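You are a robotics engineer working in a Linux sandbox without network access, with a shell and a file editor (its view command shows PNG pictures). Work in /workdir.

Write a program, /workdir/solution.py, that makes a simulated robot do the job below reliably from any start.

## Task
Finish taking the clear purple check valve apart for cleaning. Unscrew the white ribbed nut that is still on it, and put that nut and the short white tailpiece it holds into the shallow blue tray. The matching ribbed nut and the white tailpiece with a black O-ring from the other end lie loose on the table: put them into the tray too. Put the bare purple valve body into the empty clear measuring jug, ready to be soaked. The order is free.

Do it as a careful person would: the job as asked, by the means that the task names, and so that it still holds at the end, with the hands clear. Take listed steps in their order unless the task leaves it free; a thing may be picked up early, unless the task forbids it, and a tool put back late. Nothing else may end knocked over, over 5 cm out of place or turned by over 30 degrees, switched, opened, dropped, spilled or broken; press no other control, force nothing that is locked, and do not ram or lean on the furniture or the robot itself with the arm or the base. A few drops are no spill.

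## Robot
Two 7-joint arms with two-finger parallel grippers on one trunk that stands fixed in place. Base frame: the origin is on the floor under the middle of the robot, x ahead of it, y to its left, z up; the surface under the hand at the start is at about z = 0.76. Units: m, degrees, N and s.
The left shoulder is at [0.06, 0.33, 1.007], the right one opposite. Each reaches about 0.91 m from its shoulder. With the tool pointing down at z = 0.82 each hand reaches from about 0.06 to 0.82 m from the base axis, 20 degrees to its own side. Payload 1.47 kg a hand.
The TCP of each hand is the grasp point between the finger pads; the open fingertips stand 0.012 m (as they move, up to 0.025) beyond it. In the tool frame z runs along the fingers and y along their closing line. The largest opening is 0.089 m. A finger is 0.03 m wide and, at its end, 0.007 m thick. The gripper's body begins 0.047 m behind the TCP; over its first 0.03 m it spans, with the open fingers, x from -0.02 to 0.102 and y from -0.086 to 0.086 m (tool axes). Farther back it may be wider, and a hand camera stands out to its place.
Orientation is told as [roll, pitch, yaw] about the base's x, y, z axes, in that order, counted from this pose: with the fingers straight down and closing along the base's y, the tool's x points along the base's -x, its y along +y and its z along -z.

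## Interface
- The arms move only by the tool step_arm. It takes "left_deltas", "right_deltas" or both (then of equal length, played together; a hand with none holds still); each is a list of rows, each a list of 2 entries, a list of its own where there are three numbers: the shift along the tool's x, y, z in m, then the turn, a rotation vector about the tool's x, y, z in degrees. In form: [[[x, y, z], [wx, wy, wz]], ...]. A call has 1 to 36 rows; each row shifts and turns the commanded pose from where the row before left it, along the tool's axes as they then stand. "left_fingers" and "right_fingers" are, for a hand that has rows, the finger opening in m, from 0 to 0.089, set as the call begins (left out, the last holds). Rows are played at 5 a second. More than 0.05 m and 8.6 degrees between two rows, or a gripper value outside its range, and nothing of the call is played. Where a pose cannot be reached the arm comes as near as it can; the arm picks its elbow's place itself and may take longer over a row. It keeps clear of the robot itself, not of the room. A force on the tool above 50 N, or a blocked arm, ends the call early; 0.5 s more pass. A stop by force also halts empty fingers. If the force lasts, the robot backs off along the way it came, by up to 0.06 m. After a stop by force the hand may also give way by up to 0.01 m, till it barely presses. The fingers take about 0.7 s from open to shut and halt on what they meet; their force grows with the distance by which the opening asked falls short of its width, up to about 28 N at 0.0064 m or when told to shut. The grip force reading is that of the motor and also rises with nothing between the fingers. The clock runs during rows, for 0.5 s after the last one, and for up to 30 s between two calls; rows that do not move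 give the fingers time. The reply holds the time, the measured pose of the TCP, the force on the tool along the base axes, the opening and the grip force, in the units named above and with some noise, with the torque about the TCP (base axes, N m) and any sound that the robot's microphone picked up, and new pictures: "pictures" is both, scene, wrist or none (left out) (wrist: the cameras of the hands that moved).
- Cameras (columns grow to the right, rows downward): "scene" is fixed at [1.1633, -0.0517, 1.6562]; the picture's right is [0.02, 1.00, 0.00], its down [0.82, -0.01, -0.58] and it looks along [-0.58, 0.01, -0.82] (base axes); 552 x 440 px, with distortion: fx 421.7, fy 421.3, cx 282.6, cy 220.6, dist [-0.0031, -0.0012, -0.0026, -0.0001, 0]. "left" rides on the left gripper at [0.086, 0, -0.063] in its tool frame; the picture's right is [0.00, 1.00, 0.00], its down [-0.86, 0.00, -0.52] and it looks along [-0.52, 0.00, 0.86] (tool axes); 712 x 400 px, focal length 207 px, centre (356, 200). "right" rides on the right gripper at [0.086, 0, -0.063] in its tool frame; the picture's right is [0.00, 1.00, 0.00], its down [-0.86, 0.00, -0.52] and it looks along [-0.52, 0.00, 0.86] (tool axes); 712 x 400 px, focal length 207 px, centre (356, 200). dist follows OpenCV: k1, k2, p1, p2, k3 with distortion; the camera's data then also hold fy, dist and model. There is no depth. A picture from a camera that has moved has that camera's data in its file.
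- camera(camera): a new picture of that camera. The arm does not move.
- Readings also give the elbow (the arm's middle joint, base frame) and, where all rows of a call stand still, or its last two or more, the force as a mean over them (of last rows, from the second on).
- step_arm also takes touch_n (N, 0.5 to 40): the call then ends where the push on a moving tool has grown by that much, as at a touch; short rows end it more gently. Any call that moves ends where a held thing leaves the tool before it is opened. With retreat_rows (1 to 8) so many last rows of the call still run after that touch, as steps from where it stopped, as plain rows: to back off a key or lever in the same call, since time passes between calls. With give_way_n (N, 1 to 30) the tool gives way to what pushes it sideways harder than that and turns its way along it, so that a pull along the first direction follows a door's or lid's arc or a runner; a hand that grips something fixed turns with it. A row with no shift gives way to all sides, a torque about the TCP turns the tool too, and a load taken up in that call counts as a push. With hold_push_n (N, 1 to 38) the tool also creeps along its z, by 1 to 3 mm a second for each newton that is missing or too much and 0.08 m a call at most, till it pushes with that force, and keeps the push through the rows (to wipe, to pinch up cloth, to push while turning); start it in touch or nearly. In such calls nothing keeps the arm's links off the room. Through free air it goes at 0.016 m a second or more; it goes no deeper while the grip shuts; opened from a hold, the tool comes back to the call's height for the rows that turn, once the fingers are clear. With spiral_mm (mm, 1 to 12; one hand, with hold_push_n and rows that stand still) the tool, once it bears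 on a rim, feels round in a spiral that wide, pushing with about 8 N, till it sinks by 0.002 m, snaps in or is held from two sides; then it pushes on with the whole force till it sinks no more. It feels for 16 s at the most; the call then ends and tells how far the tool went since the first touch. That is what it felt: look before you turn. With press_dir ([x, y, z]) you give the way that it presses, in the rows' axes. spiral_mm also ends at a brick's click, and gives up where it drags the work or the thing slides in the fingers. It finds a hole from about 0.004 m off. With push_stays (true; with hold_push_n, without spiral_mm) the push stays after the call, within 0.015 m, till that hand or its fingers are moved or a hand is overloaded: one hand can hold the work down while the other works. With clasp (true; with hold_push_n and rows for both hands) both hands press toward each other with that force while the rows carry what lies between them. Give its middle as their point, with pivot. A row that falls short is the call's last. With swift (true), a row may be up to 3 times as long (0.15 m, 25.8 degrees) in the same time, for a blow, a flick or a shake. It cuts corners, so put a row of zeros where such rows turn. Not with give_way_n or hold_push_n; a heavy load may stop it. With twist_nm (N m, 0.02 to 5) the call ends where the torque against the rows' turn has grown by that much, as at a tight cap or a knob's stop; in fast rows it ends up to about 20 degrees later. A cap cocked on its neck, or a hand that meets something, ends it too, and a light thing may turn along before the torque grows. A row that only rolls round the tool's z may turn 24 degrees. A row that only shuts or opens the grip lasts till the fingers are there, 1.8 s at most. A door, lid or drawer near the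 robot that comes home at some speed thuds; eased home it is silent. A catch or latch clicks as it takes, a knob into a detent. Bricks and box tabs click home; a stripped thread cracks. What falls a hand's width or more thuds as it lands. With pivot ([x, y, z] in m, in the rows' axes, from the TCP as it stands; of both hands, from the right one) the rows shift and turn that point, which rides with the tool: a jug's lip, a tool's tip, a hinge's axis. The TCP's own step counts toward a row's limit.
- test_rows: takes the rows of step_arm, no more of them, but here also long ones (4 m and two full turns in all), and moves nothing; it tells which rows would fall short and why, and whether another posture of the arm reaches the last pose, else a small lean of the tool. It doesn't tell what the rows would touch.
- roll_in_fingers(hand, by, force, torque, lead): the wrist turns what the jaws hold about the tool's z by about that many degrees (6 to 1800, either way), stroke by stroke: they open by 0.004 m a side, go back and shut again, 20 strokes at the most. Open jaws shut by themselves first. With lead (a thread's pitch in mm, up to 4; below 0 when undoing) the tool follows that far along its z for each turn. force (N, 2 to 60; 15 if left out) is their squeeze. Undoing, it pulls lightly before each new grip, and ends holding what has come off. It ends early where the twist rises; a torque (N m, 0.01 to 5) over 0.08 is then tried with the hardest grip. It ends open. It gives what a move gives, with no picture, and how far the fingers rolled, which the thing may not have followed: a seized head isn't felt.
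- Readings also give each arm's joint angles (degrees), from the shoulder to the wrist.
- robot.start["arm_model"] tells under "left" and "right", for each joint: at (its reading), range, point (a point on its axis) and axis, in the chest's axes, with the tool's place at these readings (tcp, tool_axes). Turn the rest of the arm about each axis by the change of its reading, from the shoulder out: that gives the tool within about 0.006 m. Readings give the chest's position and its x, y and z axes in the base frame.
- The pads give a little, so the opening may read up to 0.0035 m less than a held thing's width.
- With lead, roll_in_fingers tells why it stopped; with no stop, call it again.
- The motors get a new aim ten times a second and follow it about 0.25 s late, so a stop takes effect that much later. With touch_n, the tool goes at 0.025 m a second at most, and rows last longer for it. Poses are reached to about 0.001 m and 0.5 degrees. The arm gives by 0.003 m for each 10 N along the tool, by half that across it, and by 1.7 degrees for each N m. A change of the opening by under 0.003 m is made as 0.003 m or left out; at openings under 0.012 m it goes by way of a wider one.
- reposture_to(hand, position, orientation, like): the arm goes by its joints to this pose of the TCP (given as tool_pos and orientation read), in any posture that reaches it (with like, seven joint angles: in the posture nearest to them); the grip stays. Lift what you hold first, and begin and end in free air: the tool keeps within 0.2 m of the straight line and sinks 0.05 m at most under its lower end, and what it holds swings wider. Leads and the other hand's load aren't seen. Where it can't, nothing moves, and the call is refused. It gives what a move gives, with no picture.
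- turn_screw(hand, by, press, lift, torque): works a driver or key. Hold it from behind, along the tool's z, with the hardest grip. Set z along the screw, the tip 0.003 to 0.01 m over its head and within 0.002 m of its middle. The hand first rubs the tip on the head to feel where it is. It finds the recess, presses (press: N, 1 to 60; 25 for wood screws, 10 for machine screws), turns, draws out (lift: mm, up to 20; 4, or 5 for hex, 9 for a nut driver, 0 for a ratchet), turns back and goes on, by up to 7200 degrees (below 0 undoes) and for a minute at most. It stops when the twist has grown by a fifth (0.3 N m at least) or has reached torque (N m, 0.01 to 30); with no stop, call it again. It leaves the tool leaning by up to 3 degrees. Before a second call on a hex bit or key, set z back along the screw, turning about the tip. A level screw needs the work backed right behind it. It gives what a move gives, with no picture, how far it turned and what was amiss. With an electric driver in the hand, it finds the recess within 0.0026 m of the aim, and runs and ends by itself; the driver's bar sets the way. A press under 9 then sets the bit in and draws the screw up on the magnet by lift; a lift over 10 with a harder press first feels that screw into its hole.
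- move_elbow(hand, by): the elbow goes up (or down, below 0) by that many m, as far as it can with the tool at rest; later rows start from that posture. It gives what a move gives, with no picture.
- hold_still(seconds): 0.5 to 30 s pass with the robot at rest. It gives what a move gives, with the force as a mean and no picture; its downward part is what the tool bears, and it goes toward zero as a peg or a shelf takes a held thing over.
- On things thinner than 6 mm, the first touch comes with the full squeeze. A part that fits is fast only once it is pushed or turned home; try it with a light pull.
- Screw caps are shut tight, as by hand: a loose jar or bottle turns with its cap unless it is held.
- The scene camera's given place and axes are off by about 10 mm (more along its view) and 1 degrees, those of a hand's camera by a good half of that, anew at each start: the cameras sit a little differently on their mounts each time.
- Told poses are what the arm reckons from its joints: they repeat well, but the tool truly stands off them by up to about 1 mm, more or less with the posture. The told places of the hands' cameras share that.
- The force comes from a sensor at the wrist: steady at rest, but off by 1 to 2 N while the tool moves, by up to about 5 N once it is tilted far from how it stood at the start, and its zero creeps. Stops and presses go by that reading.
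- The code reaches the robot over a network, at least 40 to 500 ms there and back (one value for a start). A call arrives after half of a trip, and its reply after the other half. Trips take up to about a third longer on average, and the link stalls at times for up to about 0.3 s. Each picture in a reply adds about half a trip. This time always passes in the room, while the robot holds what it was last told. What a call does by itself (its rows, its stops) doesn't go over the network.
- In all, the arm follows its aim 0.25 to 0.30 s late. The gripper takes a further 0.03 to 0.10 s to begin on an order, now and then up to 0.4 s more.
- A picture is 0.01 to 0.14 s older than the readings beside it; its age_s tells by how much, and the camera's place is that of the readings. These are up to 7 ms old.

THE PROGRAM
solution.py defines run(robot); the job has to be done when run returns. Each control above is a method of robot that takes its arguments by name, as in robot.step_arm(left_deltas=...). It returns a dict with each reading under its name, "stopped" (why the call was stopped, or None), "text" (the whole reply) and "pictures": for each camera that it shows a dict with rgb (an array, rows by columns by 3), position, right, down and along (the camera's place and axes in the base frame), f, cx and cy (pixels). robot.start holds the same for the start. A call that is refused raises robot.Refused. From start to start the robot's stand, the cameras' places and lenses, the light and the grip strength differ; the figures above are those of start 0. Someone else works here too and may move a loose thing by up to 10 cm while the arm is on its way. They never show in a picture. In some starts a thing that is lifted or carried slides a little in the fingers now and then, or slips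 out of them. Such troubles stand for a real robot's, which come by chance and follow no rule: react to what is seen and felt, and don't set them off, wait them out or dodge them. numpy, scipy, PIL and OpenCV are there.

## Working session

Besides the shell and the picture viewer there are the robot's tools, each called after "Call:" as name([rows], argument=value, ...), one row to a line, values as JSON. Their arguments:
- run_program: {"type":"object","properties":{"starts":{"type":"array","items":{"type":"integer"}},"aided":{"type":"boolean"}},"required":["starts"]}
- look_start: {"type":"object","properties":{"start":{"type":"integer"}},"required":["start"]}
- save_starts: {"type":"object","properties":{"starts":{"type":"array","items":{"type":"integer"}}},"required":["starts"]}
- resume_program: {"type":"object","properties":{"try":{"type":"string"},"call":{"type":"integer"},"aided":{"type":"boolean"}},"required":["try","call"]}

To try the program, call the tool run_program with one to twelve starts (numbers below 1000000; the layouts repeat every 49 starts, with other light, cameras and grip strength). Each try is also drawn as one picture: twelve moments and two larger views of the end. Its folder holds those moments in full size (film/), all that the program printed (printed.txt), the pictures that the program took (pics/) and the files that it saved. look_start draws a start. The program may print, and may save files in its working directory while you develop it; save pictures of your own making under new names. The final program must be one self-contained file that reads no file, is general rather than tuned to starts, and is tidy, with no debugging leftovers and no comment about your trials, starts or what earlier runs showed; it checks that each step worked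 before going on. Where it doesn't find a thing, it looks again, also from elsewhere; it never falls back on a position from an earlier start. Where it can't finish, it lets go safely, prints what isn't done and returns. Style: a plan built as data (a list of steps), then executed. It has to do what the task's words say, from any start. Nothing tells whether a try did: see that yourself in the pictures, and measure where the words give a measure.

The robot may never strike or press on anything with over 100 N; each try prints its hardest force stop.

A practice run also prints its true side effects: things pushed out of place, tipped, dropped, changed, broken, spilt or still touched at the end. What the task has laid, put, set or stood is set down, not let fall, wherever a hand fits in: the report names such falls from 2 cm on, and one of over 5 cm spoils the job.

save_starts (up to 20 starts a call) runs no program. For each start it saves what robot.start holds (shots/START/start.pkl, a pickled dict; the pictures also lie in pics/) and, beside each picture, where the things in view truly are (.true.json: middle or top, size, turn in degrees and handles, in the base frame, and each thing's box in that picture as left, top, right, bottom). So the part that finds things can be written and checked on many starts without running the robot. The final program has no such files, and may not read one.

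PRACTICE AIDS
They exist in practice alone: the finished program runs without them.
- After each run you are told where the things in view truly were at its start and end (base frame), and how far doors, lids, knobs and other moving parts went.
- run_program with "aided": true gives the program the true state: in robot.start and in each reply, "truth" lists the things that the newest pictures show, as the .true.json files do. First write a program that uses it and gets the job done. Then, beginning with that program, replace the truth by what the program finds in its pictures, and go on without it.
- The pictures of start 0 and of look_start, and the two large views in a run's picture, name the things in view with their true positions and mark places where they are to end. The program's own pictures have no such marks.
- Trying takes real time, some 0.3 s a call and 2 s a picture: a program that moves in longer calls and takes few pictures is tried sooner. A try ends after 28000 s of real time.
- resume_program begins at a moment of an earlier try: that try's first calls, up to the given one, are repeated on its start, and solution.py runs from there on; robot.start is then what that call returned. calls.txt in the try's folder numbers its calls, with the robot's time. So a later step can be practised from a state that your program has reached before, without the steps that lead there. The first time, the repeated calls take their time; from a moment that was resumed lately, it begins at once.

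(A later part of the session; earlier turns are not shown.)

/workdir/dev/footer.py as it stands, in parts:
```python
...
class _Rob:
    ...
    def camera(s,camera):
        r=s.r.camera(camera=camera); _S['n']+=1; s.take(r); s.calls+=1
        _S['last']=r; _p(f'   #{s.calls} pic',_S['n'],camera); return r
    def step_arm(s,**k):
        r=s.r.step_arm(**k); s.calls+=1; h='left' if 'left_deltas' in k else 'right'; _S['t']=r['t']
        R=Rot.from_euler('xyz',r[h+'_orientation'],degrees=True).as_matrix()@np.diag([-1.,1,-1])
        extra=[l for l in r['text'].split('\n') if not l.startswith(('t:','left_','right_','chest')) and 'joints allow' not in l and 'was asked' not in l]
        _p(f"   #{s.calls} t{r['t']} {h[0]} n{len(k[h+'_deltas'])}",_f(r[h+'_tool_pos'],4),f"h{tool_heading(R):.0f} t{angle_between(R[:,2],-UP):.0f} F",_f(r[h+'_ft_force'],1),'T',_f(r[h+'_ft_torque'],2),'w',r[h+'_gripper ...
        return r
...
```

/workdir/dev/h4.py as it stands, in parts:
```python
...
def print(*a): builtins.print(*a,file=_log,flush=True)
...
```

```bash
cd /workdir; L=runs/024_start31/log.txt; n=$(grep -n "STEP the tailpiece is lifted" $L | head -1 | cut -d: -f1); sed -n "$((n-50)),$((n+62))p" $L | cut -c1-180 | grep -v "^      refit\|take a view"
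```

```text
   #81 t142.0 r n1 [0.5002 0.0617 0.8956] h-168 t0 F [0.3 -0.2 0.2] T [0.02 0.05 0.00] w 0.0745 [4 36 48 92 -29 66 -133]  
   #82 t145.5 r n14 [0.5010 0.0609 0.8961] h-108 t0 F [0.1 -0.3 0.2] T [0.03 0.01 0.01] w 0.0745 [44 26 -3 94 2 60 149]  
   #83 t147.3 r n1 [0.5004 0.0615 0.8959] h-108 t0 F [0.7 0.2 0.0] T [0.00 0.08 0.01] w 0.0616 [44 26 -3 94 2 60 149]  
   #84 t149.2 r n6 [0.4999 0.0618 0.8961] h-78 t0 F [0.0 -0.2 0.4] T [-0.04 0.08 -0.04] w 0.0616 [40 26 2 93 -1 60 120]  
   #85 t152.7 r n14 [0.5007 0.0609 0.8980] h-168 t0 F [2.4 0.2 -3.1] T [-0.31 0.13 0.05] w 0.0616 [4 36 49 92 -30 66 -132]  
   #86 t153.8 r n1 [0.5003 0.0618 0.8993] h-168 t0 F [0.4 -0.1 0.0] T [0.00 0.06 0.01] w 0.0753 [3 36 50 92 -29 66 -133]  
   #87 t157.2 r n14 [0.5003 0.0615 0.8975] h-108 t0 F [0.4 -0.2 0.1] T [0.03 0.05 0.01] w 0.0753 [44 26 -3 94 1 60 149]  
   #88 t158.9 r n1 [0.5003 0.0616 0.8976] h-108 t0 F [1.5 1.8 -0.3] T [-0.15 0.24 0.03] w 0.0612 [44 26 -3 94 1 60 149]  
   #89 t160.8 r n6 [0.4997 0.0616 0.8977] h-78 t0 F [-0.5 1.4 0.0] T [-0.23 0.06 -0.05] w 0.0612 [40 26 2 94 -1 60 120]  
   #90 t164.2 r n14 [0.5009 0.0606 0.8996] h-168 t0 F [2.3 -1.1 -1.7] T [0.05 0.23 0.01] w 0.0612 [4 35 48 92 -28 66 -133]  
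   #91 t165.3 r n1 [0.5003 0.0617 0.8995] h-168 t0 F [0.1 -0.1 0.1] T [0.00 0.02 0.01] w 0.0753 [4 35 48 92 -28 66 -133]  
   #92 t168.8 r n14 [0.5007 0.0615 0.9004] h-108 t0 F [0.1 -0.3 0.0] T [0.04 0.03 0.00] w 0.0753 [44 26 -4 93 2 61 149]  
   #93 t170.5 r n1 [0.5006 0.0617 0.9005] h-108 t0 F [-0.8 -1.5 2.1] T [0.29 -0.07 -0.05] w 0.0612 [44 26 -3 93 2 61 149]  
   #94 t172.4 r n6 [0.4998 0.0617 0.9006] h-78 t0 F [-0.8 1.6 3.3] T [-0.33 0.10 -0.07] w 0.0612 [38 26 4 93 -2 61 121]  
   #95 t175.8 r n14 [0.5011 0.0610 0.9027] h-168 t0 F [1.1 -0.8 -1.1] T [0.17 0.10 -0.01] w 0.0612 [5 35 47 91 -28 66 -134]  
   #96 t177.1 r n1 [0.5004 0.0614 0.9028] h-168 t0 F [0.1 -0.1 0.1] T [0.01 0.01 0.00] w 0.0753 [5 35 48 92 -27 66 -134]  
   #97 t180.6 r n14 [0.5008 0.0614 0.9033] h-108 t0 F [0.3 -0.5 0.1] T [0.07 0.05 0.00] w 0.0753 [42 26 -1 93 0 61 150]  
   #98 t182.3 r n1 [0.5005 0.0618 0.9035] h-108 t0 F [-0.7 -0.3 3.4] T [-0.21 0.09 0.02] w 0.0612 [42 26 -1 93 0 61 149]  
   #99 t184.1 r n6 [0.4999 0.0618 0.9038] h-78 t0 F [0.0 2.5 1.8] T [-0.09 0.14 0.01] w 0.0612 [39 26 4 93 -2 61 121]  
   #100 t187.6 r n14 [0.5003 0.0613 0.9053] h-168 t0 F [1.5 -1.8 -0.4] T [0.00 0.05 0.01] w 0.0612 [4 35 49 92 -28 66 -133]  
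   #101 t190.5 r n11 [0.5001 0.0617 0.9148] h-168 t0 F [0.6 -0.2 -0.4] T [0.03 0.09 0.00] w 0.0612 [4 34 49 91 -28 67 -133]  
   #102 t191.4 r n1 [0.5002 0.0615 0.9159] h-168 t0 F [0.3 -0.3 -0.4] T [0.04 0.06 0.00] w 0.0612 [4 34 49 91 -28 67 -133]  
   #103 t193.1 r n5 [0.5005 0.0615 0.9608] h-168 t0 F [0.4 -0.3 -0.1] T [0.04 0.07 0.00] w 0.0612 [4 33 50 86 -26 74 -135]  
   #104 t194.6 r n3 [0.5079 -0.0259 0.9605] h-168 t0 F [0.3 -0.3 -0.4] T [0.05 0.05 0.00] w 0.0612 [-12 22 54 100 -19 68 -145]  
   #105 t196.3 r n5 [0.5175 -0.1309 0.8328] h163 t0 F [0.3 -0.3 0.1] T [0.03 0.06 0.01] w 0.0612 [-18 22 43 120 -21 46 -125]  
   take a place in the tray cost 0.65 room 5.0
      moved outlet union nut [0.499, 0.061, 0.885] -> [0.516, -0.13, 0.824] 0
   #106 pic 24 right
   see_load nut [0.517 -0.131 0.823] tilt 1 s=0.86 ERR [0.7 -0.7 -1.0] (0) sup 0.86
   #107 t197.6 r n1 [0.5205 -0.1339 0.8353] h163 t0 F [0.2 -0.1 -0.4] T [0.01 0.04 0.00] w 0.0612 [-18 22 44 119 -20 46 -126]  
   take a place in the tray cost 0.55 room 5.0
   #108 t199.5 r n6 [0.5197 -0.1339 0.8086] h163 t1 F [0.3 -0.2 -0.1] T [0.02 0.05 0.01] w 0.0612 [-16 25 41 120 -23 44 -124]  
   #109 t202.3 r n12 [0.5198 -0.1336 0.7871] h163 t1 F [0.0 -0.3 0.5] T [0.02 0.01 -0.01] w 0.0612 [-15 28 39 120 -26 41 -122] STOP 
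   #110 t203.4 r n1 [0.5191 -0.1341 0.7871] h164 t1 F [0.3 -0.3 -0.1] T [0.05 0.05 0.01] w 0.0671 [-15 28 39 120 -26 41 -123]  
   #111 t204.7 r n3 [0.5193 -0.1342 0.8420] h164 t0 F [0.3 -0.3 0.2] T [0.05 0.04 0.00] w 0.0671 [-19 21 44 119 -19 48 -127]  ['heard: thud']
   #112 t208.4 r n15 [0.5176 -0.1841 0.8821] h55 t31 F [2.0 0.6 0.5] T [-0.09 0.27 0.09] w 0.0889 [-29 -1 43 140 53 26 -87]  ['heard: thud']
      moved outlet tailpiece [0.497, 0.063, 0.903] -> [1.19, 0.037, 0.023] 82
      moved outlet union nut [0.516, -0.13, 0.824] -> [0.518, -0.132, 0.778] 0
   #113 pic 25 right
   see_tray 
        tray [0.540 -0.151 0.760] tilt 0 s=0.86 ERR [-0.4 -1.1 0.0] (0)
        tailpiece [0.506 -0.208 0.780] tilt 0 s=0.99 ERR [-1.5 -0.5 0.0] (0)
        nut [0.561 -0.183 0.778] tilt 0 s=1.00 ERR [-0.5 -1.4 0.5] (0)
        nut [0.518 -0.132 0.778] tilt 0 s=1.00 ERR [0.2 -0.3 0.5] (0)
STEP the tailpiece is lifted off and laid in the tray t=208.4 cpu=5
   #114 t211.0 r n7 [0.4995 0.0602 0.9890] h42 t0 F [0.6 -0.1 0.0] T [0.03 0.09 0.00] w 0.0749 [8 29 45 83 -20 76 12]  
   take the valve body with its tailpiece cost 0.00 room 15.8
      moved outlet tailpiece [1.19, 0.037, 0.023] -> [1.278, 0.092, 0.023] 82
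   #115 pic 26 right
TROUBLE Trouble('the valve body with its tailpiece is not where it was seen')
   #116 t212.4 l n3 [0.4995 0.0690 0.8228] h-90 t90 F [1.4 -0.8 -0.7] T [-0.12 0.02 -0.18] w 0.0605 [-66 94 69 127 11 29 -120] STOP 
   #117 t213.5 l n1 [0.4995 0.0690 0.8228] h-90 t90 F [1.1 -0.4 -0.9] T [-0.15 0.00 -0.18] w 0.0749 [-66 94 69 127 11 29 -120]  
   #118 t214.7 l n3 [0.4989 0.1242 0.8226] h-90 t90 F [1.1 -0.7 -0.9] T [-0.14 -0.01 -0.17] w 0.0749 [-73 91 67 127 10 37 -120]  
STEP the tray, the jug, the valve and its loose parts are found t=214.7 cpu=6
   #119 t217.8 l n12 [0.2999 0.3994 1.1000] h-60 t0 F [-0.3 -0.1 0.3] T [0.01 -0.04 0.00] w 0.0889 [-146 54 153 130 -22 99 -46]  
   take its parking place cost 0.00 room 235.1
   #120 reposture left [-16 -44 -0 131 -0 92 -76] None
   #121 t224.2 r n6 [0.4908 0.0220 1.0216] h77 t31 F [2.2 0.6 0.3] T [-0.08 0.27 0.14] w 0.0889 [-33 -0 66 117 32 44 -63]  
   #122 pic 27 right
   see_all 
        tray [0.540 -0.151 0.760] tilt 0 s=0.86 ERR [-0.4 -1.1 0.0] (0)
        jug [0.837 0.005 0.760] tilt 0 s=0.75 ERR [-12.7 4.6 0.0] (0)
        valve body [0.500 0.061 0.824] tilt 0 s=1.00 ERR [0.7 -1.4 0.5] (0)
        tailpiece [0.506 -0.208 0.780] tilt 0 s=0.99 ERR [-1.5 -0.5 0.0] (0)
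        nut [0.561 -0.183 0.778] tilt 0 s=1.00 ERR [-0.5 -1.4 0.5] (0)
        nut [0.518 -0.132 0.778] tilt 0 s=1.00 ERR [0.2 -0.3 0.5] (0)
        signs ['[0.76 -0.20]']
   #123 t227.4 r n7 [0.5167 -0.1859 0.8826] h56 t31 F [2.2 -0.1 0.6] T [-0.03 0.28 0.11] w 0.0889 [-37 -1 50 140 53 27 -86]  
   #124 pic 28 right
   see_tray 
        tray [0.540 -0.151 0.760] tilt 0 s=0.86 ERR [-0.2 -0.7 0.0] (0)
        tailpiece [0.506 -0.208 0.780] tilt 0 s=0.99 ERR [-1.2 -0.1 0.0] (0)
        nut [0.562 -0.183 0.778] tilt 0 s=1.00 ERR [-0.3 -1.1 0.5] (0)
        nut [0.518 -0.132 0.778] tilt 0 s=1.00 ERR [0.5 0.1 0.5] (0)
   #125 t229.8 r n6 [0.6031 -0.0362 1.0224] h65 t31 F [2.4 0.5 0.5] T [-0.10 0.30 0.13] w 0.0889 [-25 17 54 104 9 41 -47]  
   #126 pic 29 right
   see_all 
        tray [0.540 -0.151 0.760] tilt 0 s=0.86 ERR [-0.2 -0.7 0.0] (0)
        jug [0.837 0.005 0.760] tilt 0 s=0.75 ERR [-12.7 4.6 0.0] (0)
        valve body [0.500 0.063 0.824] tilt 0 s=0.73 ERR [0.8 0.6 0.5] (0)
        tailpiece [0.506 -0.208 0.780] tilt 0 s=0.99 ERR [-1.2 -0.1 0.0] (0)
        nut [0.562 -0.183 0.778] tilt 0 s=1.00 ERR [-0.3 -1.1 0.5] (0)
        nut [0.518 -0.132 0.778] tilt 0 s=1.00 ERR [0.5 0.1 0.5] (0)
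        signs ['[0.76 -0.19]']
   #127 t233.7 r n6 [0.5175 -0.1827 0.8816] h56 t31 F [2.3 0.4 0.3] T [-0.08 0.29 0.11] w 0.0889 [-43 -1 57 140 54 26 -88]  
   #128 pic 30 right
   see_tray 
        tray [0.540 -0.151 0.760] tilt 0 s=0.85 ERR [-0.2 -0.8 0.0] (0)
        tailpiece [0.506 -0.208 0.780] tilt 0 s=0.99 ERR [-1.4 -0.2 0.0] (0)
        nut [0.562 -0.183 0.778] tilt 0 s=1.00 ERR [-0.4 -1.2 0.5] (0)
        nut [0.518 -0.132 0.778] tilt 0 s=1.00 ERR [0.3 -0.0 0.5] (0)
   #129 t237.4 r n10 [0.2996 -0.4004 1.1000] h60 t0 F [0.4 0.0 -0.2] T [-0.01 0.07 0.00] w 0.0889 [-50 -48 19 131 14 95 -95]  
   take its parking place cost 0.00 room 328.0
   #130 reposture right [-3 -44 -8 131 -6 93 -69] None
```

View /workdir/runs/024_start31/film.png

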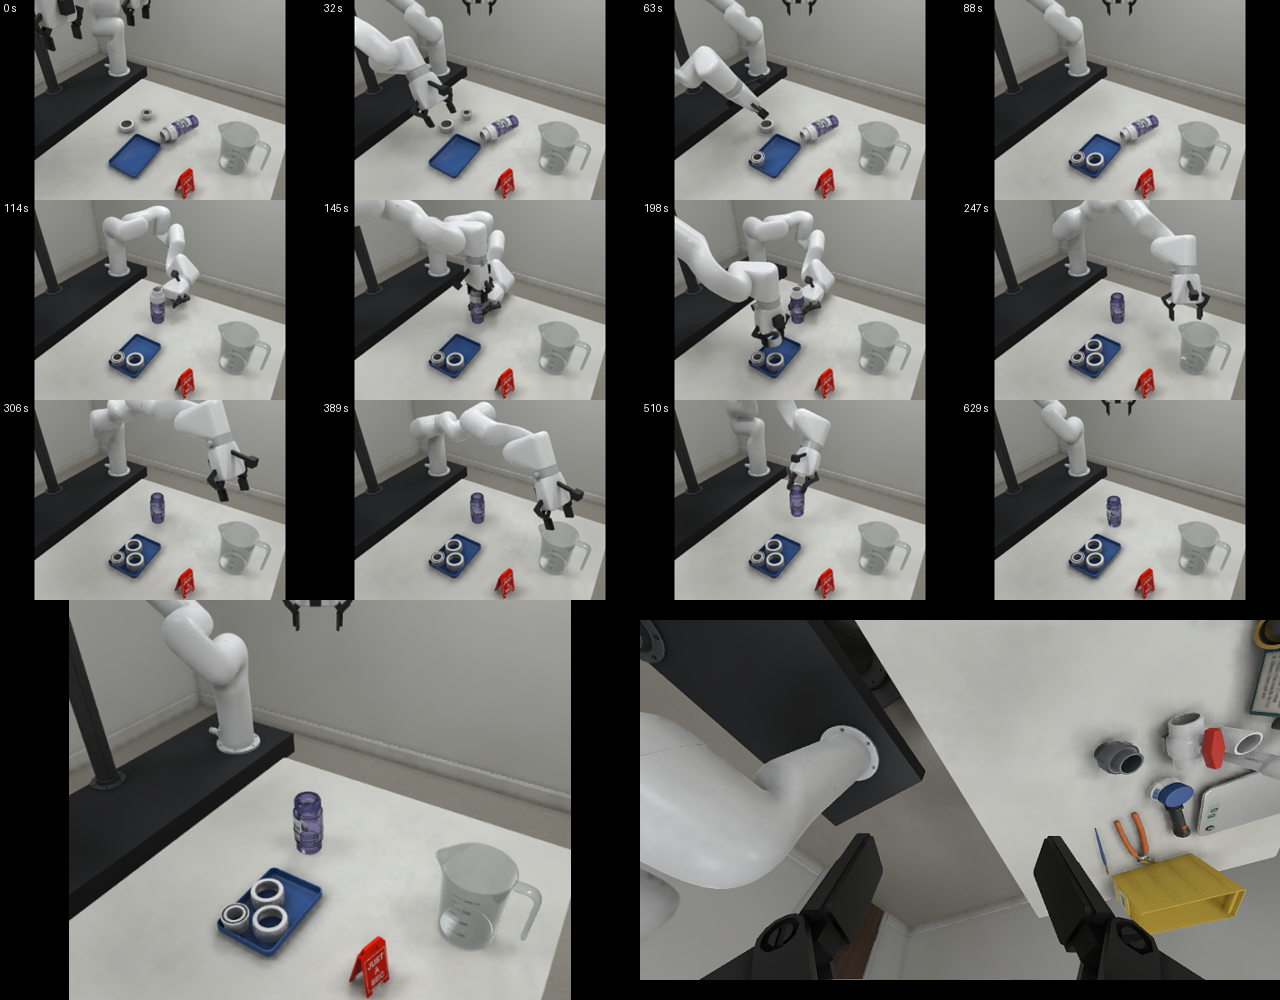

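```bash
cd /workdir; cat > solution.py <<'P'
def run(robot):
    def tell(tag):
        for c in ('scene',):
            r=robot.camera(camera=c); T={t['name']:t for t in r['truth']}
            print(tag,[(n[:12],T[n]['centre'],T[n].get('tilt')) for n in T if any(k in n for k in('outlet','check'))])
    print(robot.start['t'],robot.start['left_ft_force'],robot.start['right_ft_force'],robot.start['left_gripper_width'])
    tell('start')
    for k in range(3):
        r=robot.hold_still(seconds=0.5); tell(str(r['t']))
P
```

```text
(no output)
```

Call:
resume_program(try="runs/024_start31", call=109, aided=true)

```text
start 31: the program ran to its end; ended at 206 s after 7 calls; force stops 0; side effects: valve is still touched; outlet nut is still touched; picture: runs/025_start31/film.png
truly, at the start (base frame, m): clear check valve middle [0.624, 0.05, 0.791], turned -24.0 degrees; outlet tailpiece middle [0.591, -0.023, 0.791], turned 156.0 degrees; blue parts tray middle [0.54, -0.15, 0.77], turned -90.0 degrees; inlet tailpiece middle [0.45, 0.05, 0.776], turned -90.0 degrees; parts tray top [0.54, -0.15, 0.764], turned -90.0 degrees; inlet union nut middle [0.42, -0.05, 0.774], turned -90.0 degrees; measuring jug middle [0.865, 0.0, 0.832], turned 0.0 degrees; inlet o-ring middle [0.45, 0.05, 0.791], turned -90.0 degrees
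truly, at the end (base frame, m): clear check valve middle [0.499, 0.062, 0.824], turned -5.0 degrees; outlet tailpiece middle [0.497, 0.063, 0.903], turned 102.0 degrees; blue parts tray middle [0.54, -0.15, 0.77], turned -90.0 degrees; inlet tailpiece middle [0.507, -0.208, 0.78], turned -94.0 degrees; parts tray top [0.54, -0.15, 0.764], turned -90.0 degrees; inlet union nut middle [0.562, -0.182, 0.778], turned -117.0 degrees; measuring jug middle [0.865, 0.0, 0.832], turned 0.0 degrees; outlet union nut middle [0.518, -0.132, 0.779], turned 14.0 degrees; inlet o-ring middle [0.507, -0.208, 0.795], turned -94.0 degrees; red desk sign middle [0.746, -0.179, 0.807], turned -106.0 degrees; desk sign back leaf middle [0.765, -0.185, 0.807], turned to 0.0 degrees (shut -20.0, open 0.0); long pipe stub middle [0.8, -0.411, 0.777], turned 91.0 degrees
truly, parts that move: desk sign back leaf turns from -20 (shut) to 0 (open) degrees: 0 at the start, 0 to 0 on the way, 0 at the end
202.3 [1.2, -0.5, -0.9] [0.0, -0.3, 0.5] 0.0605
start [('clear check ', [0.499, 0.062, 0.824], 0), ('outlet tailp', [0.497, 0.063, 0.903], 180), ('outlet union', [0.518, -0.132, 0.779], 0)]
203.6 [('clear check ', [0.499, 0.062, 0.824], 0), ('outlet tailp', [0.497, 0.063, 0.903], 180), ('outlet union', [0.518, -0.132, 0.779], 0)]
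204.9 [('clear check ', [0.499, 0.062, 0.824], 0), ('outlet tailp', [0.497, 0.063, 0.903], 180), ('outlet union', [0.518, -0.132, 0.779], 0)]
206.2 [('clear check ', [0.499, 0.062, 0.824], 0), ('outlet tailp', [0.497, 0.063, 0.903], 180), ('outlet union', [0.518, -0.132, 0.779], 0)]
```

```bash
cd /workdir; cat > solution.py <<'P'
def run(robot):
    def tell(tag):
        for c in ('scene',):
            r=robot.camera(camera=c); T={t['name']:t for t in r['truth']}
            print(tag,[(n[:12],T[n]['centre'],T[n].get('tilt')) for n in T if any(k in n for k in('outlet','check'))])
    print(robot.start['t'],robot.start['left_ft_force'],robot.start['right_ft_force'],robot.start['left_gripper_width'])
    tell('start')
    for k in range(2):
        r=robot.hold_still(seconds=0.5); tell(str(r['t']))
P
```

```text
(no output)
```

Call:
resume_program(try="runs/024_start31", call=110, aided=true)

```text
start 31: the program ran to its end; ended at 206 s after 5 calls; force stops 0; side effects: valve is still touched; picture: runs/026_start31/film.png
truly, at the start (base frame, m): clear check valve middle [0.624, 0.05, 0.791], turned -24.0 degrees; outlet tailpiece middle [0.591, -0.023, 0.791], turned 156.0 degrees; blue parts tray middle [0.54, -0.15, 0.77], turned -90.0 degrees; inlet tailpiece middle [0.45, 0.05, 0.776], turned -90.0 degrees; parts tray top [0.54, -0.15, 0.764], turned -90.0 degrees; inlet union nut middle [0.42, -0.05, 0.774], turned -90.0 degrees; measuring jug middle [0.865, 0.0, 0.832], turned 0.0 degrees; inlet o-ring middle [0.45, 0.05, 0.791], turned -90.0 degrees
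truly, at the end (base frame, m): clear check valve middle [0.499, 0.062, 0.824], turned -5.0 degrees; outlet tailpiece middle [0.497, 0.063, 0.903], turned 102.0 degrees; blue parts tray middle [0.54, -0.15, 0.77], turned -90.0 degrees; inlet tailpiece middle [0.507, -0.208, 0.78], turned -94.0 degrees; parts tray top [0.54, -0.15, 0.764], turned -90.0 degrees; inlet union nut middle [0.562, -0.182, 0.778], turned -117.0 degrees; measuring jug middle [0.865, 0.0, 0.832], turned 0.0 degrees; outlet union nut middle [0.518, -0.132, 0.778], turned 14.0 degrees; inlet o-ring middle [0.507, -0.208, 0.795], turned -94.0 degrees; red desk sign middle [0.746, -0.179, 0.807], turned -106.0 degrees; desk sign back leaf middle [0.765, -0.185, 0.807], turned to 0.0 degrees (shut -20.0, open 0.0); long pipe stub middle [0.8, -0.411, 0.777], turned 91.0 degrees
truly, parts that move: desk sign back leaf turns from -20 (shut) to 0 (open) degrees: 0 at the start, 0 to 0 on the way, 0 at the end
203.4 [1.0, -0.7, -1.0] [0.3, -0.3, -0.1] 0.0605
start [('clear check ', [0.499, 0.062, 0.824], 0), ('outlet tailp', [0.497, 0.063, 0.903], 180), ('outlet union', [0.518, -0.132, 0.778], 0)]
204.7 [('clear check ', [0.499, 0.062, 0.824], 0), ('outlet tailp', [0.497, 0.063, 0.903], 180), ('outlet union', [0.518, -0.132, 0.778], 0)]
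206.0 [('clear check ', [0.499, 0.062, 0.824], 0), ('outlet tailp', [0.497, 0.063, 0.903], 180), ('outlet union', [0.518, -0.132, 0.778], 0)]
```

Call:
resume_program(try="runs/024_start31", call=111, aided=true)

```text
start 31: the program ran to its end; ended at 208 s after 5 calls; force stops 0; side effects: valve/outlet tail on the floor; outlet ring on the floor; valve is still touched; picture: runs/027_start31/film.png
truly, at the start (base frame, m): clear check valve middle [0.624, 0.05, 0.791], turned -24.0 degrees; outlet tailpiece middle [0.591, -0.023, 0.791], turned 156.0 degrees; blue parts tray middle [0.54, -0.15, 0.77], turned -90.0 degrees; inlet tailpiece middle [0.45, 0.05, 0.776], turned -90.0 degrees; parts tray top [0.54, -0.15, 0.764], turned -90.0 degrees; inlet union nut middle [0.42, -0.05, 0.774], turned -90.0 degrees; measuring jug middle [0.865, 0.0, 0.832], turned 0.0 degrees; inlet o-ring middle [0.45, 0.05, 0.791], turned -90.0 degrees
truly, at the end (base frame, m): clear check valve middle [0.499, 0.062, 0.824], turned -5.0 degrees; outlet tailpiece middle [1.087, 0.042, 0.023], turned 165.0 degrees; blue parts tray middle [0.54, -0.15, 0.77], turned -90.0 degrees; inlet tailpiece middle [0.507, -0.208, 0.78], turned -94.0 degrees; parts tray top [0.54, -0.15, 0.764], turned -90.0 degrees; inlet union nut middle [0.562, -0.182, 0.778], turned -117.0 degrees; measuring jug middle [0.865, 0.0, 0.832], turned 0.0 degrees; outlet union nut middle [0.518, -0.132, 0.778], turned 14.0 degrees; inlet o-ring middle [0.507, -0.208, 0.795], turned -94.0 degrees; red desk sign middle [0.746, -0.179, 0.807], turned -106.0 degrees; desk sign back leaf middle [0.765, -0.185, 0.807], turned to 0.0 degrees (shut -20.0, open 0.0); long pipe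 stub middle [0.8, -0.411, 0.777], turned 91.0 degrees
truly, parts that move: desk sign back leaf turns from -20 (shut) to 0 (open) degrees: 0 at the start, 0 to 0 on the way, 0 at the end
204.7 [1.1, -0.8, -0.8] [0.3, -0.3, 0.2] 0.0605
start [('clear check ', [0.499, 0.062, 0.824], 0), ('outlet tailp', [1.053, 0.143, 0.735], 81), ('outlet union', [0.518, -0.132, 0.778], 0)]
205.9 [('clear check ', [0.499, 0.062, 0.824], 0), ('outlet tailp', [0.975, 0.197, 0.023], 82), ('outlet union', [0.518, -0.132, 0.778], 0)]
207.3 [('clear check ', [0.499, 0.062, 0.824], 0), ('outlet tailp', [1.074, 0.048, 0.023], 82), ('outlet union', [0.518, -0.132, 0.778], 0)]
```

```bash
cd /workdir; cat > solution.py <<'P'
def run(robot):
    def tell(tag):
        for c in ('scene',):
            r=robot.camera(camera=c); T={t['name']:t for t in r['truth']}
            print(tag,[(n[:12],T[n]['centre'],T[n].get('tilt')) for n in T if any(k in n for k in('outlet t',))])
    r=robot.step_arm(right_deltas=[[[0,0,-0.055/3],[0,0,0]]]*3); tell(f"{r['t']} {r['right_tool_pos']} {r['right_elbow']}")
    for k in range(6):
        r=robot.step_arm(right_deltas=[[[0,0,(0.05/3)*(-1)**k],[0,0,0]]]*3); tell(f"{r['t']} {r['right_tool_pos']}")
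P
```

```text
(no output)
```

Call:
resume_program(try="runs/024_start31", call=110, aided=true)

```text
start 31: the program ran to its end; ended at 214 s after 14 calls; force stops 0; side effects: valve is still touched; picture: runs/028_start31/film.png
truly, at the start (base frame, m): clear check valve middle [0.624, 0.05, 0.791], turned -24.0 degrees; outlet tailpiece middle [0.591, -0.023, 0.791], turned 156.0 degrees; blue parts tray middle [0.54, -0.15, 0.77], turned -90.0 degrees; inlet tailpiece middle [0.45, 0.05, 0.776], turned -90.0 degrees; parts tray top [0.54, -0.15, 0.764], turned -90.0 degrees; inlet union nut middle [0.42, -0.05, 0.774], turned -90.0 degrees; measuring jug middle [0.865, 0.0, 0.832], turned 0.0 degrees; inlet o-ring middle [0.45, 0.05, 0.791], turned -90.0 degrees
truly, at the end (base frame, m): clear check valve middle [0.499, 0.062, 0.824], turned -5.0 degrees; outlet tailpiece middle [0.497, 0.063, 0.903], turned 102.0 degrees; blue parts tray middle [0.54, -0.15, 0.77], turned -90.0 degrees; inlet tailpiece middle [0.507, -0.208, 0.78], turned -94.0 degrees; parts tray top [0.54, -0.15, 0.764], turned -90.0 degrees; inlet union nut middle [0.562, -0.182, 0.778], turned -117.0 degrees; measuring jug middle [0.865, 0.0, 0.832], turned 0.0 degrees; outlet union nut middle [0.518, -0.132, 0.778], turned 14.0 degrees; inlet o-ring middle [0.507, -0.208, 0.795], turned -94.0 degrees; red desk sign middle [0.746, -0.179, 0.807], turned -106.0 degrees; desk sign back leaf middle [0.765, -0.185, 0.807], turned to 0.0 degrees (shut -20.0, open 0.0); long pipe stub middle [0.8, -0.411, 0.777], turned 91.0 degrees
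truly, parts that move: desk sign back leaf turns from -20 (shut) to 0 (open) degrees: 0 at the start, 0 to 0 on the way, 0 at the end
204.6 [0.5193, -0.1341, 0.8422] [0.2041, -0.3401, 1.267] [('outlet tailp', [0.497, 0.063, 0.903], 180)]
206.1 [0.5196, -0.1335, 0.7922] [('outlet tailp', [0.497, 0.063, 0.903], 180)]
207.6 [0.5194, -0.1339, 0.8428] [('outlet tailp', [0.497, 0.063, 0.903], 180)]
209.1 [0.5195, -0.1336, 0.7918] [('outlet tailp', [0.497, 0.063, 0.903], 180)]
210.6 [0.5197, -0.1341, 0.842] [('outlet tailp', [0.497, 0.063, 0.903], 180)]
212.1 [0.5194, -0.1338, 0.7915] [('outlet tailp', [0.497, 0.063, 0.903], 180)]
213.6 [0.5199, -0.1345, 0.8425] [('outlet tailp', [0.497, 0.063, 0.903], 180)]
```

```bash
cd /workdir; python3 - <<'P'
import glob,re,ast,numpy as np
for f in sorted(glob.glob('runs/*/log.txt')):
    step=''; last={}; fault=False; n=0
    for l in open(f):
        if l.startswith('STEP'): step=l[5:40]
        if l.startswith('FAULT'): fault=True
        m=re.match(r'\s+#(\d+)',l)
        if m: n=m.group(1)
        if 'heard' in l and not fault: print(f[5:-8],n,step,l[l.index('heard'):].strip())
        m=re.match(r'\s+moved (.*?) (\[.*?\]) -> (\[.*?\])',l)
        if m and not fault:
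            a,b=np.array(ast.literal_eval(m.group(2))),np.array(ast.literal_eval(m.group(3)))
            if abs(a[2]-b[2])<0.002 and a[2]<0.835 and 'valve' not in m.group(1) and 'pipe' not in m.group(1)[:0] and not (0.80<a[2]<0.83): print(f[5:-8],n,step,m.group(1),a,b)
P
```

```text
009_start0 0  heard: thud']
010_start10 0  heard: thud, thud, thud']
010_start11 0  heard: thud, thud']
010_start13 0  heard: thud, thud, thud']
010_start14 0  heard: thud, thud, thud, thud']
010_start7 0  heard: thud, thud']
010_start8 0  heard: thud']
013_start1 7 the left camera is calibrated t=0 c blue parts tray [ 0.59 -0.1   0.77] [ 0.528 -0.172  0.77 ]
014_start1 7 the left camera is calibrated t=0 c blue parts tray [ 0.59 -0.1   0.77] [ 0.681 -0.101  0.77 ]
018_start0 7 the left camera is calibrated t=0 c blue parts tray [ 0.59 -0.15  0.77] [ 0.56  -0.198  0.77 ]
019_start21 7 the left camera is calibrated t=0 c blue parts tray [ 0.59 -0.1   0.77] [ 0.605 -0.175  0.77 ]
019_start22 112 the nut is unscrewed and laid in th blue parts tray [ 0.54 -0.15  0.77] [ 0.545 -0.149  0.77 ]
019_start22 112 the nut is unscrewed and laid in th inlet tailpiece [ 0.506 -0.207  0.78 ] [ 0.522 -0.21   0.78 ]
019_start22 112 the nut is unscrewed and laid in th inlet union nut [ 0.562 -0.183  0.778] [ 0.571 -0.18   0.778]
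024_start31 111 the nut is unscrewed and laid in th heard: thud']
024_start31 112 the nut is unscrewed and laid in th heard: thud']
024_start31 114 the tailpiece is lifted off and lai outlet tailpiece [1.19  0.037 0.023] [1.278 0.092 0.023]
```

```bash
cd /workdir; cat > solution.py <<'P'
import numpy as np
def run(robot):
    last={}
    def tell(tag):
        r=robot.camera(camera='scene'); T={t['name']:t for t in r['truth']}
        for n in T:
            if any(k in n for k in('outlet','inlet','check','blue')) and n!='outlet union nut':
                c=np.array(T[n]['centre'])
                if n in last and np.linalg.norm(c-last[n])>0.0025: print(tag,n,last[n],c)
                last[n]=c
    Z=[[[0,0,0],[0,0,0]]]
    def go(z,n,**k):
        global R
        R=robot.step_arm(right_deltas=[[[0,0,(R['right_tool_pos'][2]-z)/n],[0,0,0]]]*n,**k)
        if 'heard' in R['text']: print(R['t'],'heard')
    global R
    R=robot.start; tell('0')
    for k in range(50):
        go(0.780,11,touch_n=3); z=R['right_tool_pos'][2]
        R=robot.step_arm(right_deltas=Z,right_fingers=0.067)
        go(z+0.055,3); go(z,4)
        R=robot.step_arm(right_deltas=Z,right_fingers=0.0)
        go(z+0.02,2)
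        tell(f"{k} {R['t']}")
    print(R['t'],R['right_tool_pos'])
P
```

```text
(no output)
```

Call:
resume_program(try="runs/024_start31", call=108, aided=true)

```text
start 31: the program ran to its end; ended at 655 s after 351 calls; force stops 0; side effects: valve/outlet tail on the floor; outlet ring on the floor; valve is still touched; picture: runs/029_start31/film.png
truly, at the start (base frame, m): clear check valve middle [0.624, 0.05, 0.791], turned -24.0 degrees; outlet tailpiece middle [0.591, -0.023, 0.791], turned 156.0 degrees; blue parts tray middle [0.54, -0.15, 0.77], turned -90.0 degrees; inlet tailpiece middle [0.45, 0.05, 0.776], turned -90.0 degrees; parts tray top [0.54, -0.15, 0.764], turned -90.0 degrees; inlet union nut middle [0.42, -0.05, 0.774], turned -90.0 degrees; measuring jug middle [0.865, 0.0, 0.832], turned 0.0 degrees; inlet o-ring middle [0.45, 0.05, 0.791], turned -90.0 degrees
truly, at the end (base frame, m): clear check valve middle [0.499, 0.062, 0.824], turned -5.0 degrees; outlet tailpiece middle [0.771, 0.483, 0.023], turned -146.0 degrees; blue parts tray middle [0.541, -0.162, 0.77], turned -89.0 degrees; inlet tailpiece middle [0.508, -0.222, 0.78], turned -92.0 degrees; parts tray top [0.541, -0.162, 0.764], turned -89.0 degrees; inlet union nut middle [0.567, -0.203, 0.778], turned -106.0 degrees; measuring jug middle [0.865, 0.0, 0.832], turned 0.0 degrees; outlet union nut middle [0.52, -0.158, 0.778], turned 17.0 degrees; inlet o-ring middle [0.508, -0.222, 0.795], turned -92.0 degrees; red desk sign middle [0.746, -0.179, 0.807], turned -106.0 degrees; desk sign back leaf middle [0.765, -0.185, 0.807], turned to 0.0 degrees (shut -20.0, open 0.0); long pipe stub middle [0.8, -0.411, 0.777], turned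 91.0 degrees
truly, parts that move: desk sign back leaf turns from -20 (shut) to 0 (open) degrees: 0 at the start, 0 to 0 on the way, 0 at the end
456.5 heard
457.9 heard
27 460.8 outlet tailpiece [0.497 0.063 0.903] [0.787 0.494 0.023]
28 469.9 outlet tailpiece [0.787 0.494 0.023] [0.771 0.483 0.023]
29 478.8 inlet union nut [ 0.565 -0.182  0.778] [ 0.567 -0.185  0.778]
30 487.6 inlet union nut [ 0.567 -0.185  0.778] [ 0.567 -0.19   0.778]
37 549.0 inlet union nut [ 0.567 -0.191  0.778] [ 0.567 -0.194  0.778]
38 557.9 blue parts tray [ 0.542 -0.155  0.77 ] [ 0.541 -0.158  0.77 ]
38 557.9 inlet tailpiece [ 0.508 -0.212  0.78 ] [ 0.508 -0.219  0.78 ]
38 557.9 inlet union nut [ 0.567 -0.194  0.778] [ 0.567 -0.201  0.778]
38 557.9 inlet o-ring [ 0.508 -0.212  0.795] [ 0.508 -0.219  0.795]
654.4 [0.5198, -0.1338, 0.8364]
```

```bash
cd /workdir; cat > solution.py <<'P'
import numpy as np
RELEASE=False
def run(robot):
    Z=[[[0,0,0],[0,0,0]]]
    if RELEASE: robot.step_arm(left_deltas=Z,left_fingers=0.089)
    robot.step_arm(right_deltas=[[[0,0,-0.02],[0,0,0]]]*3)
    t0=robot.start['t']
    for k in range(40):
        r=robot.hold_still(seconds=30)
        if 'heard' in r['text']: print('heard after',r['t']-t0); break
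    else: print('quiet for',r['t']-t0)
P
```

```text
(no output)
```

Call:
resume_program(try="runs/024_start31", call=110, aided=true)

```text
start 31: the program ran to its end; ended at 1430 s after 41 calls; force stops 0; side effects: valve is still touched; picture: runs/030_start31/film.png
truly, at the start (base frame, m): clear check valve middle [0.624, 0.05, 0.791], turned -24.0 degrees; outlet tailpiece middle [0.591, -0.023, 0.791], turned 156.0 degrees; blue parts tray middle [0.54, -0.15, 0.77], turned -90.0 degrees; inlet tailpiece middle [0.45, 0.05, 0.776], turned -90.0 degrees; parts tray top [0.54, -0.15, 0.764], turned -90.0 degrees; inlet union nut middle [0.42, -0.05, 0.774], turned -90.0 degrees; measuring jug middle [0.865, 0.0, 0.832], turned 0.0 degrees; inlet o-ring middle [0.45, 0.05, 0.791], turned -90.0 degrees
truly, at the end (base frame, m): clear check valve middle [0.499, 0.062, 0.824], turned -5.0 degrees; outlet tailpiece middle [0.713, 0.092, 0.776], turned -37.0 degrees; blue parts tray middle [0.54, -0.15, 0.77], turned -90.0 degrees; inlet tailpiece middle [0.507, -0.208, 0.78], turned -94.0 degrees; parts tray top [0.54, -0.15, 0.764], turned -90.0 degrees; inlet union nut middle [0.562, -0.182, 0.778], turned -117.0 degrees; measuring jug middle [0.865, 0.0, 0.832], turned 0.0 degrees; outlet union nut middle [0.518, -0.132, 0.778], turned 14.0 degrees; inlet o-ring middle [0.507, -0.208, 0.795], turned -94.0 degrees; red desk sign middle [0.746, -0.179, 0.807], turned -106.0 degrees; desk sign back leaf middle [0.765, -0.185, 0.807], turned to 0.0 degrees (shut -20.0, open 0.0); long pipe stub middle [0.8, -0.411, 0.777], turned 91.0 degrees
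truly, parts that move: desk sign back leaf turns from -20 (shut) to 0 (open) degrees: 0 at the start, 0 to 0 on the way, 0 at the end
quiet for 1226.1
```

```bash
cd /workdir; cat > solution.py <<'P'
import numpy as np, time
RELEASE=True
def run(robot):
    Z=[[[0,0,0],[0,0,0]]]
    if RELEASE: robot.step_arm(left_deltas=Z,left_fingers=0.089)
    robot.step_arm(right_deltas=[[[0,0,-0.02],[0,0,0]]]*3)
    t0=robot.start['t']; last=None; w=time.time()
    for k in range(20):
        r=robot.hold_still(seconds=30)
        T={t['name']:t for t in robot.camera(camera='scene')['truth']}
        c=T.get('outlet tailpiece',{}).get('centre')
        if c!=last or k%5==0: print(round(r['t']-t0),c,T['clear check valve']['centre'],round(time.time()-w)); last=c
        if c is None or c[2]<0.89: break
    print('end',r['t']-t0,time.time()-w)
P
```

```text
(no output)
```

Call:
resume_program(try="runs/024_start31", call=110, aided=true)

```text
start 31: the program crashed; ended at 237 s after 4 calls; force stops 0; side effects: none; picture: runs/031_start31/film.png
truly, at the start (base frame, m): clear check valve middle [0.624, 0.05, 0.791], turned -24.0 degrees; outlet tailpiece middle [0.591, -0.023, 0.791], turned 156.0 degrees; blue parts tray middle [0.54, -0.15, 0.77], turned -90.0 degrees; inlet tailpiece middle [0.45, 0.05, 0.776], turned -90.0 degrees; parts tray top [0.54, -0.15, 0.764], turned -90.0 degrees; inlet union nut middle [0.42, -0.05, 0.774], turned -90.0 degrees; measuring jug middle [0.865, 0.0, 0.832], turned 0.0 degrees; inlet o-ring middle [0.45, 0.05, 0.791], turned -90.0 degrees
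truly, at the end (base frame, m): 
truly, parts that move: desk sign back leaf turns from -20 (shut) to 0 (open) degrees: 0 at the start, 0 to 0 on the way, 0 at the end
Traceback (most recent call last):
  File "solution.py", line 12, in run
    if c!=last or k%5==0: print(round(r['t']-t0),c,T['clear check valve']['centre'],round(time.time()-w)); last=c
                                                   ~^^^^^^^^^^^^^^^^^^^^^
KeyError: 'clear check valve'
```

View /workdir/runs/031_start31/film.png

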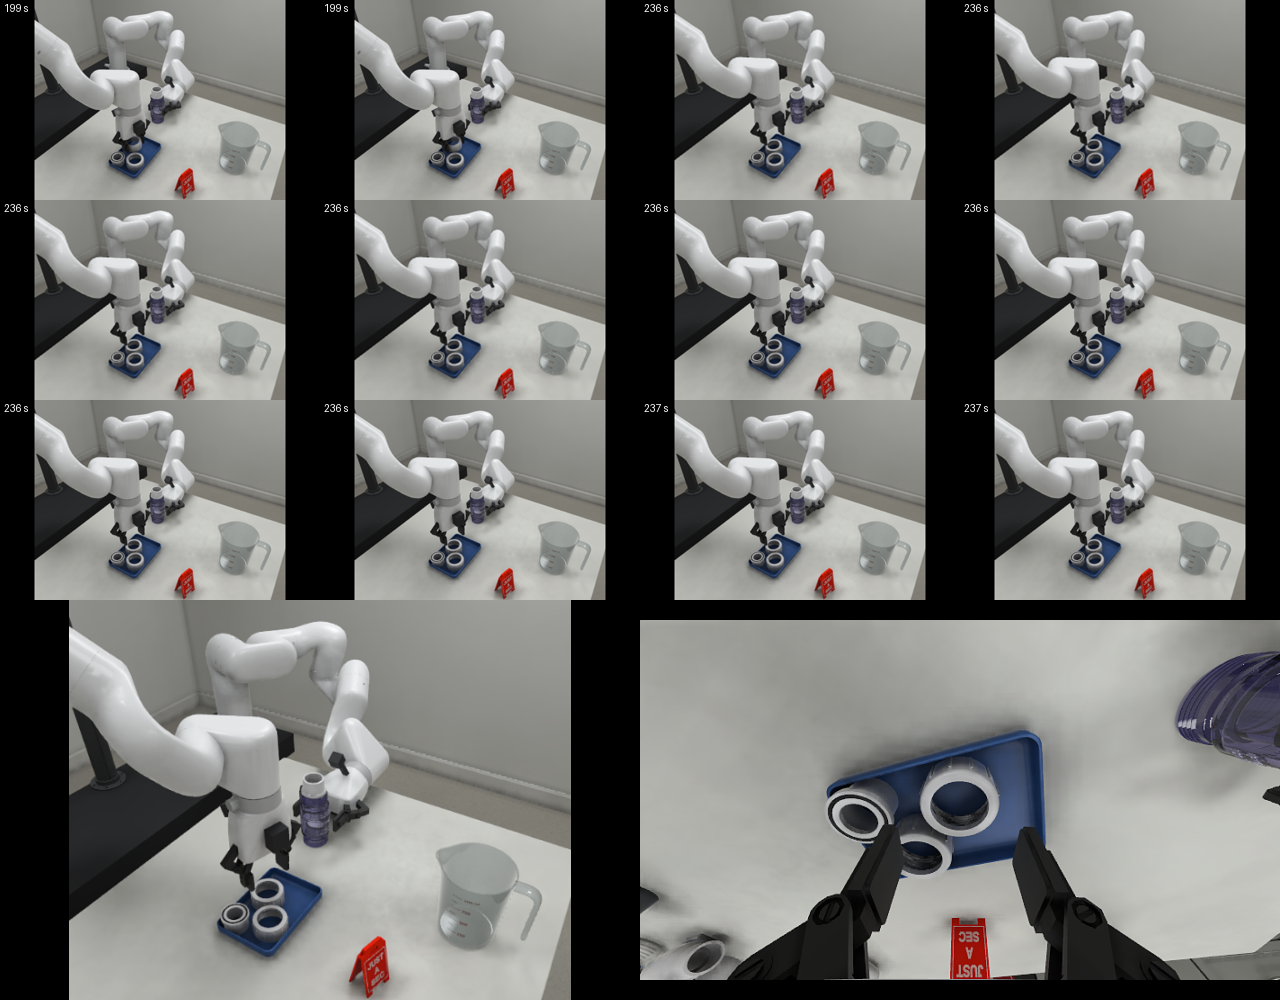

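```bash
cd /workdir; cat > solution.py <<'P'
import numpy as np, time
RELEASE=True
def run(robot):
    Z=[[[0,0,0],[0,0,0]]]
    if RELEASE: robot.step_arm(left_deltas=Z,left_fingers=0.089)
    robot.step_arm(right_deltas=[[[0,0,-0.02],[0,0,0]]]*3)
    def pic():
        r=robot.camera(camera='scene'); T={t['name']:t for t in r.get('truth') or []}
        return r['pictures']['scene']['rgb'][188:218,255:284].astype(float), T.get('outlet tailpiece',{}).get('centre')
    t0=robot.start['t']; w=time.time(); a,c=pic()
    for k in range(20):
        r=robot.hold_still(seconds=30)
        b,c=pic(); d=np.abs(a-b).mean()
        print(round(r['t']-t0),c,round(d,1),round(time.time()-w))
        if d>12: break
P
```

```text
(no output)
```

Call:
resume_program(try="runs/024_start31", call=110, aided=true)

```text
start 31: the program ran to its end; ended at 822 s after 43 calls; force stops 0; side effects: none; picture: runs/032_start31/film.png
truly, at the start (base frame, m): clear check valve middle [0.624, 0.05, 0.791], turned -24.0 degrees; outlet tailpiece middle [0.591, -0.023, 0.791], turned 156.0 degrees; blue parts tray middle [0.54, -0.15, 0.77], turned -90.0 degrees; inlet tailpiece middle [0.45, 0.05, 0.776], turned -90.0 degrees; parts tray top [0.54, -0.15, 0.764], turned -90.0 degrees; inlet union nut middle [0.42, -0.05, 0.774], turned -90.0 degrees; measuring jug middle [0.865, 0.0, 0.832], turned 0.0 degrees; inlet o-ring middle [0.45, 0.05, 0.791], turned -90.0 degrees
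truly, at the end (base frame, m): 
truly, parts that move: desk sign back leaf turns from -20 (shut) to 0 (open) degrees: 0 at the start, 0 to 0 on the way, 0 at the end
33 None 0.8 63
64 None 0.8 125
95 None 0.9 186
126 None 0.8 243
156 None 0.8 297
187 None 0.8 354
218 None 0.8 419
249 None 0.8 480
280 None 0.8 539
310 None 0.8 596
341 None 0.8 654
372 None 0.8 712
403 None 0.8 778
434 None 0.9 850
465 None 0.8 925
495 None 0.8 999
526 None 0.9 1076
557 None 0.8 1154
588 None 0.8 1228
619 None 0.9 1289
```

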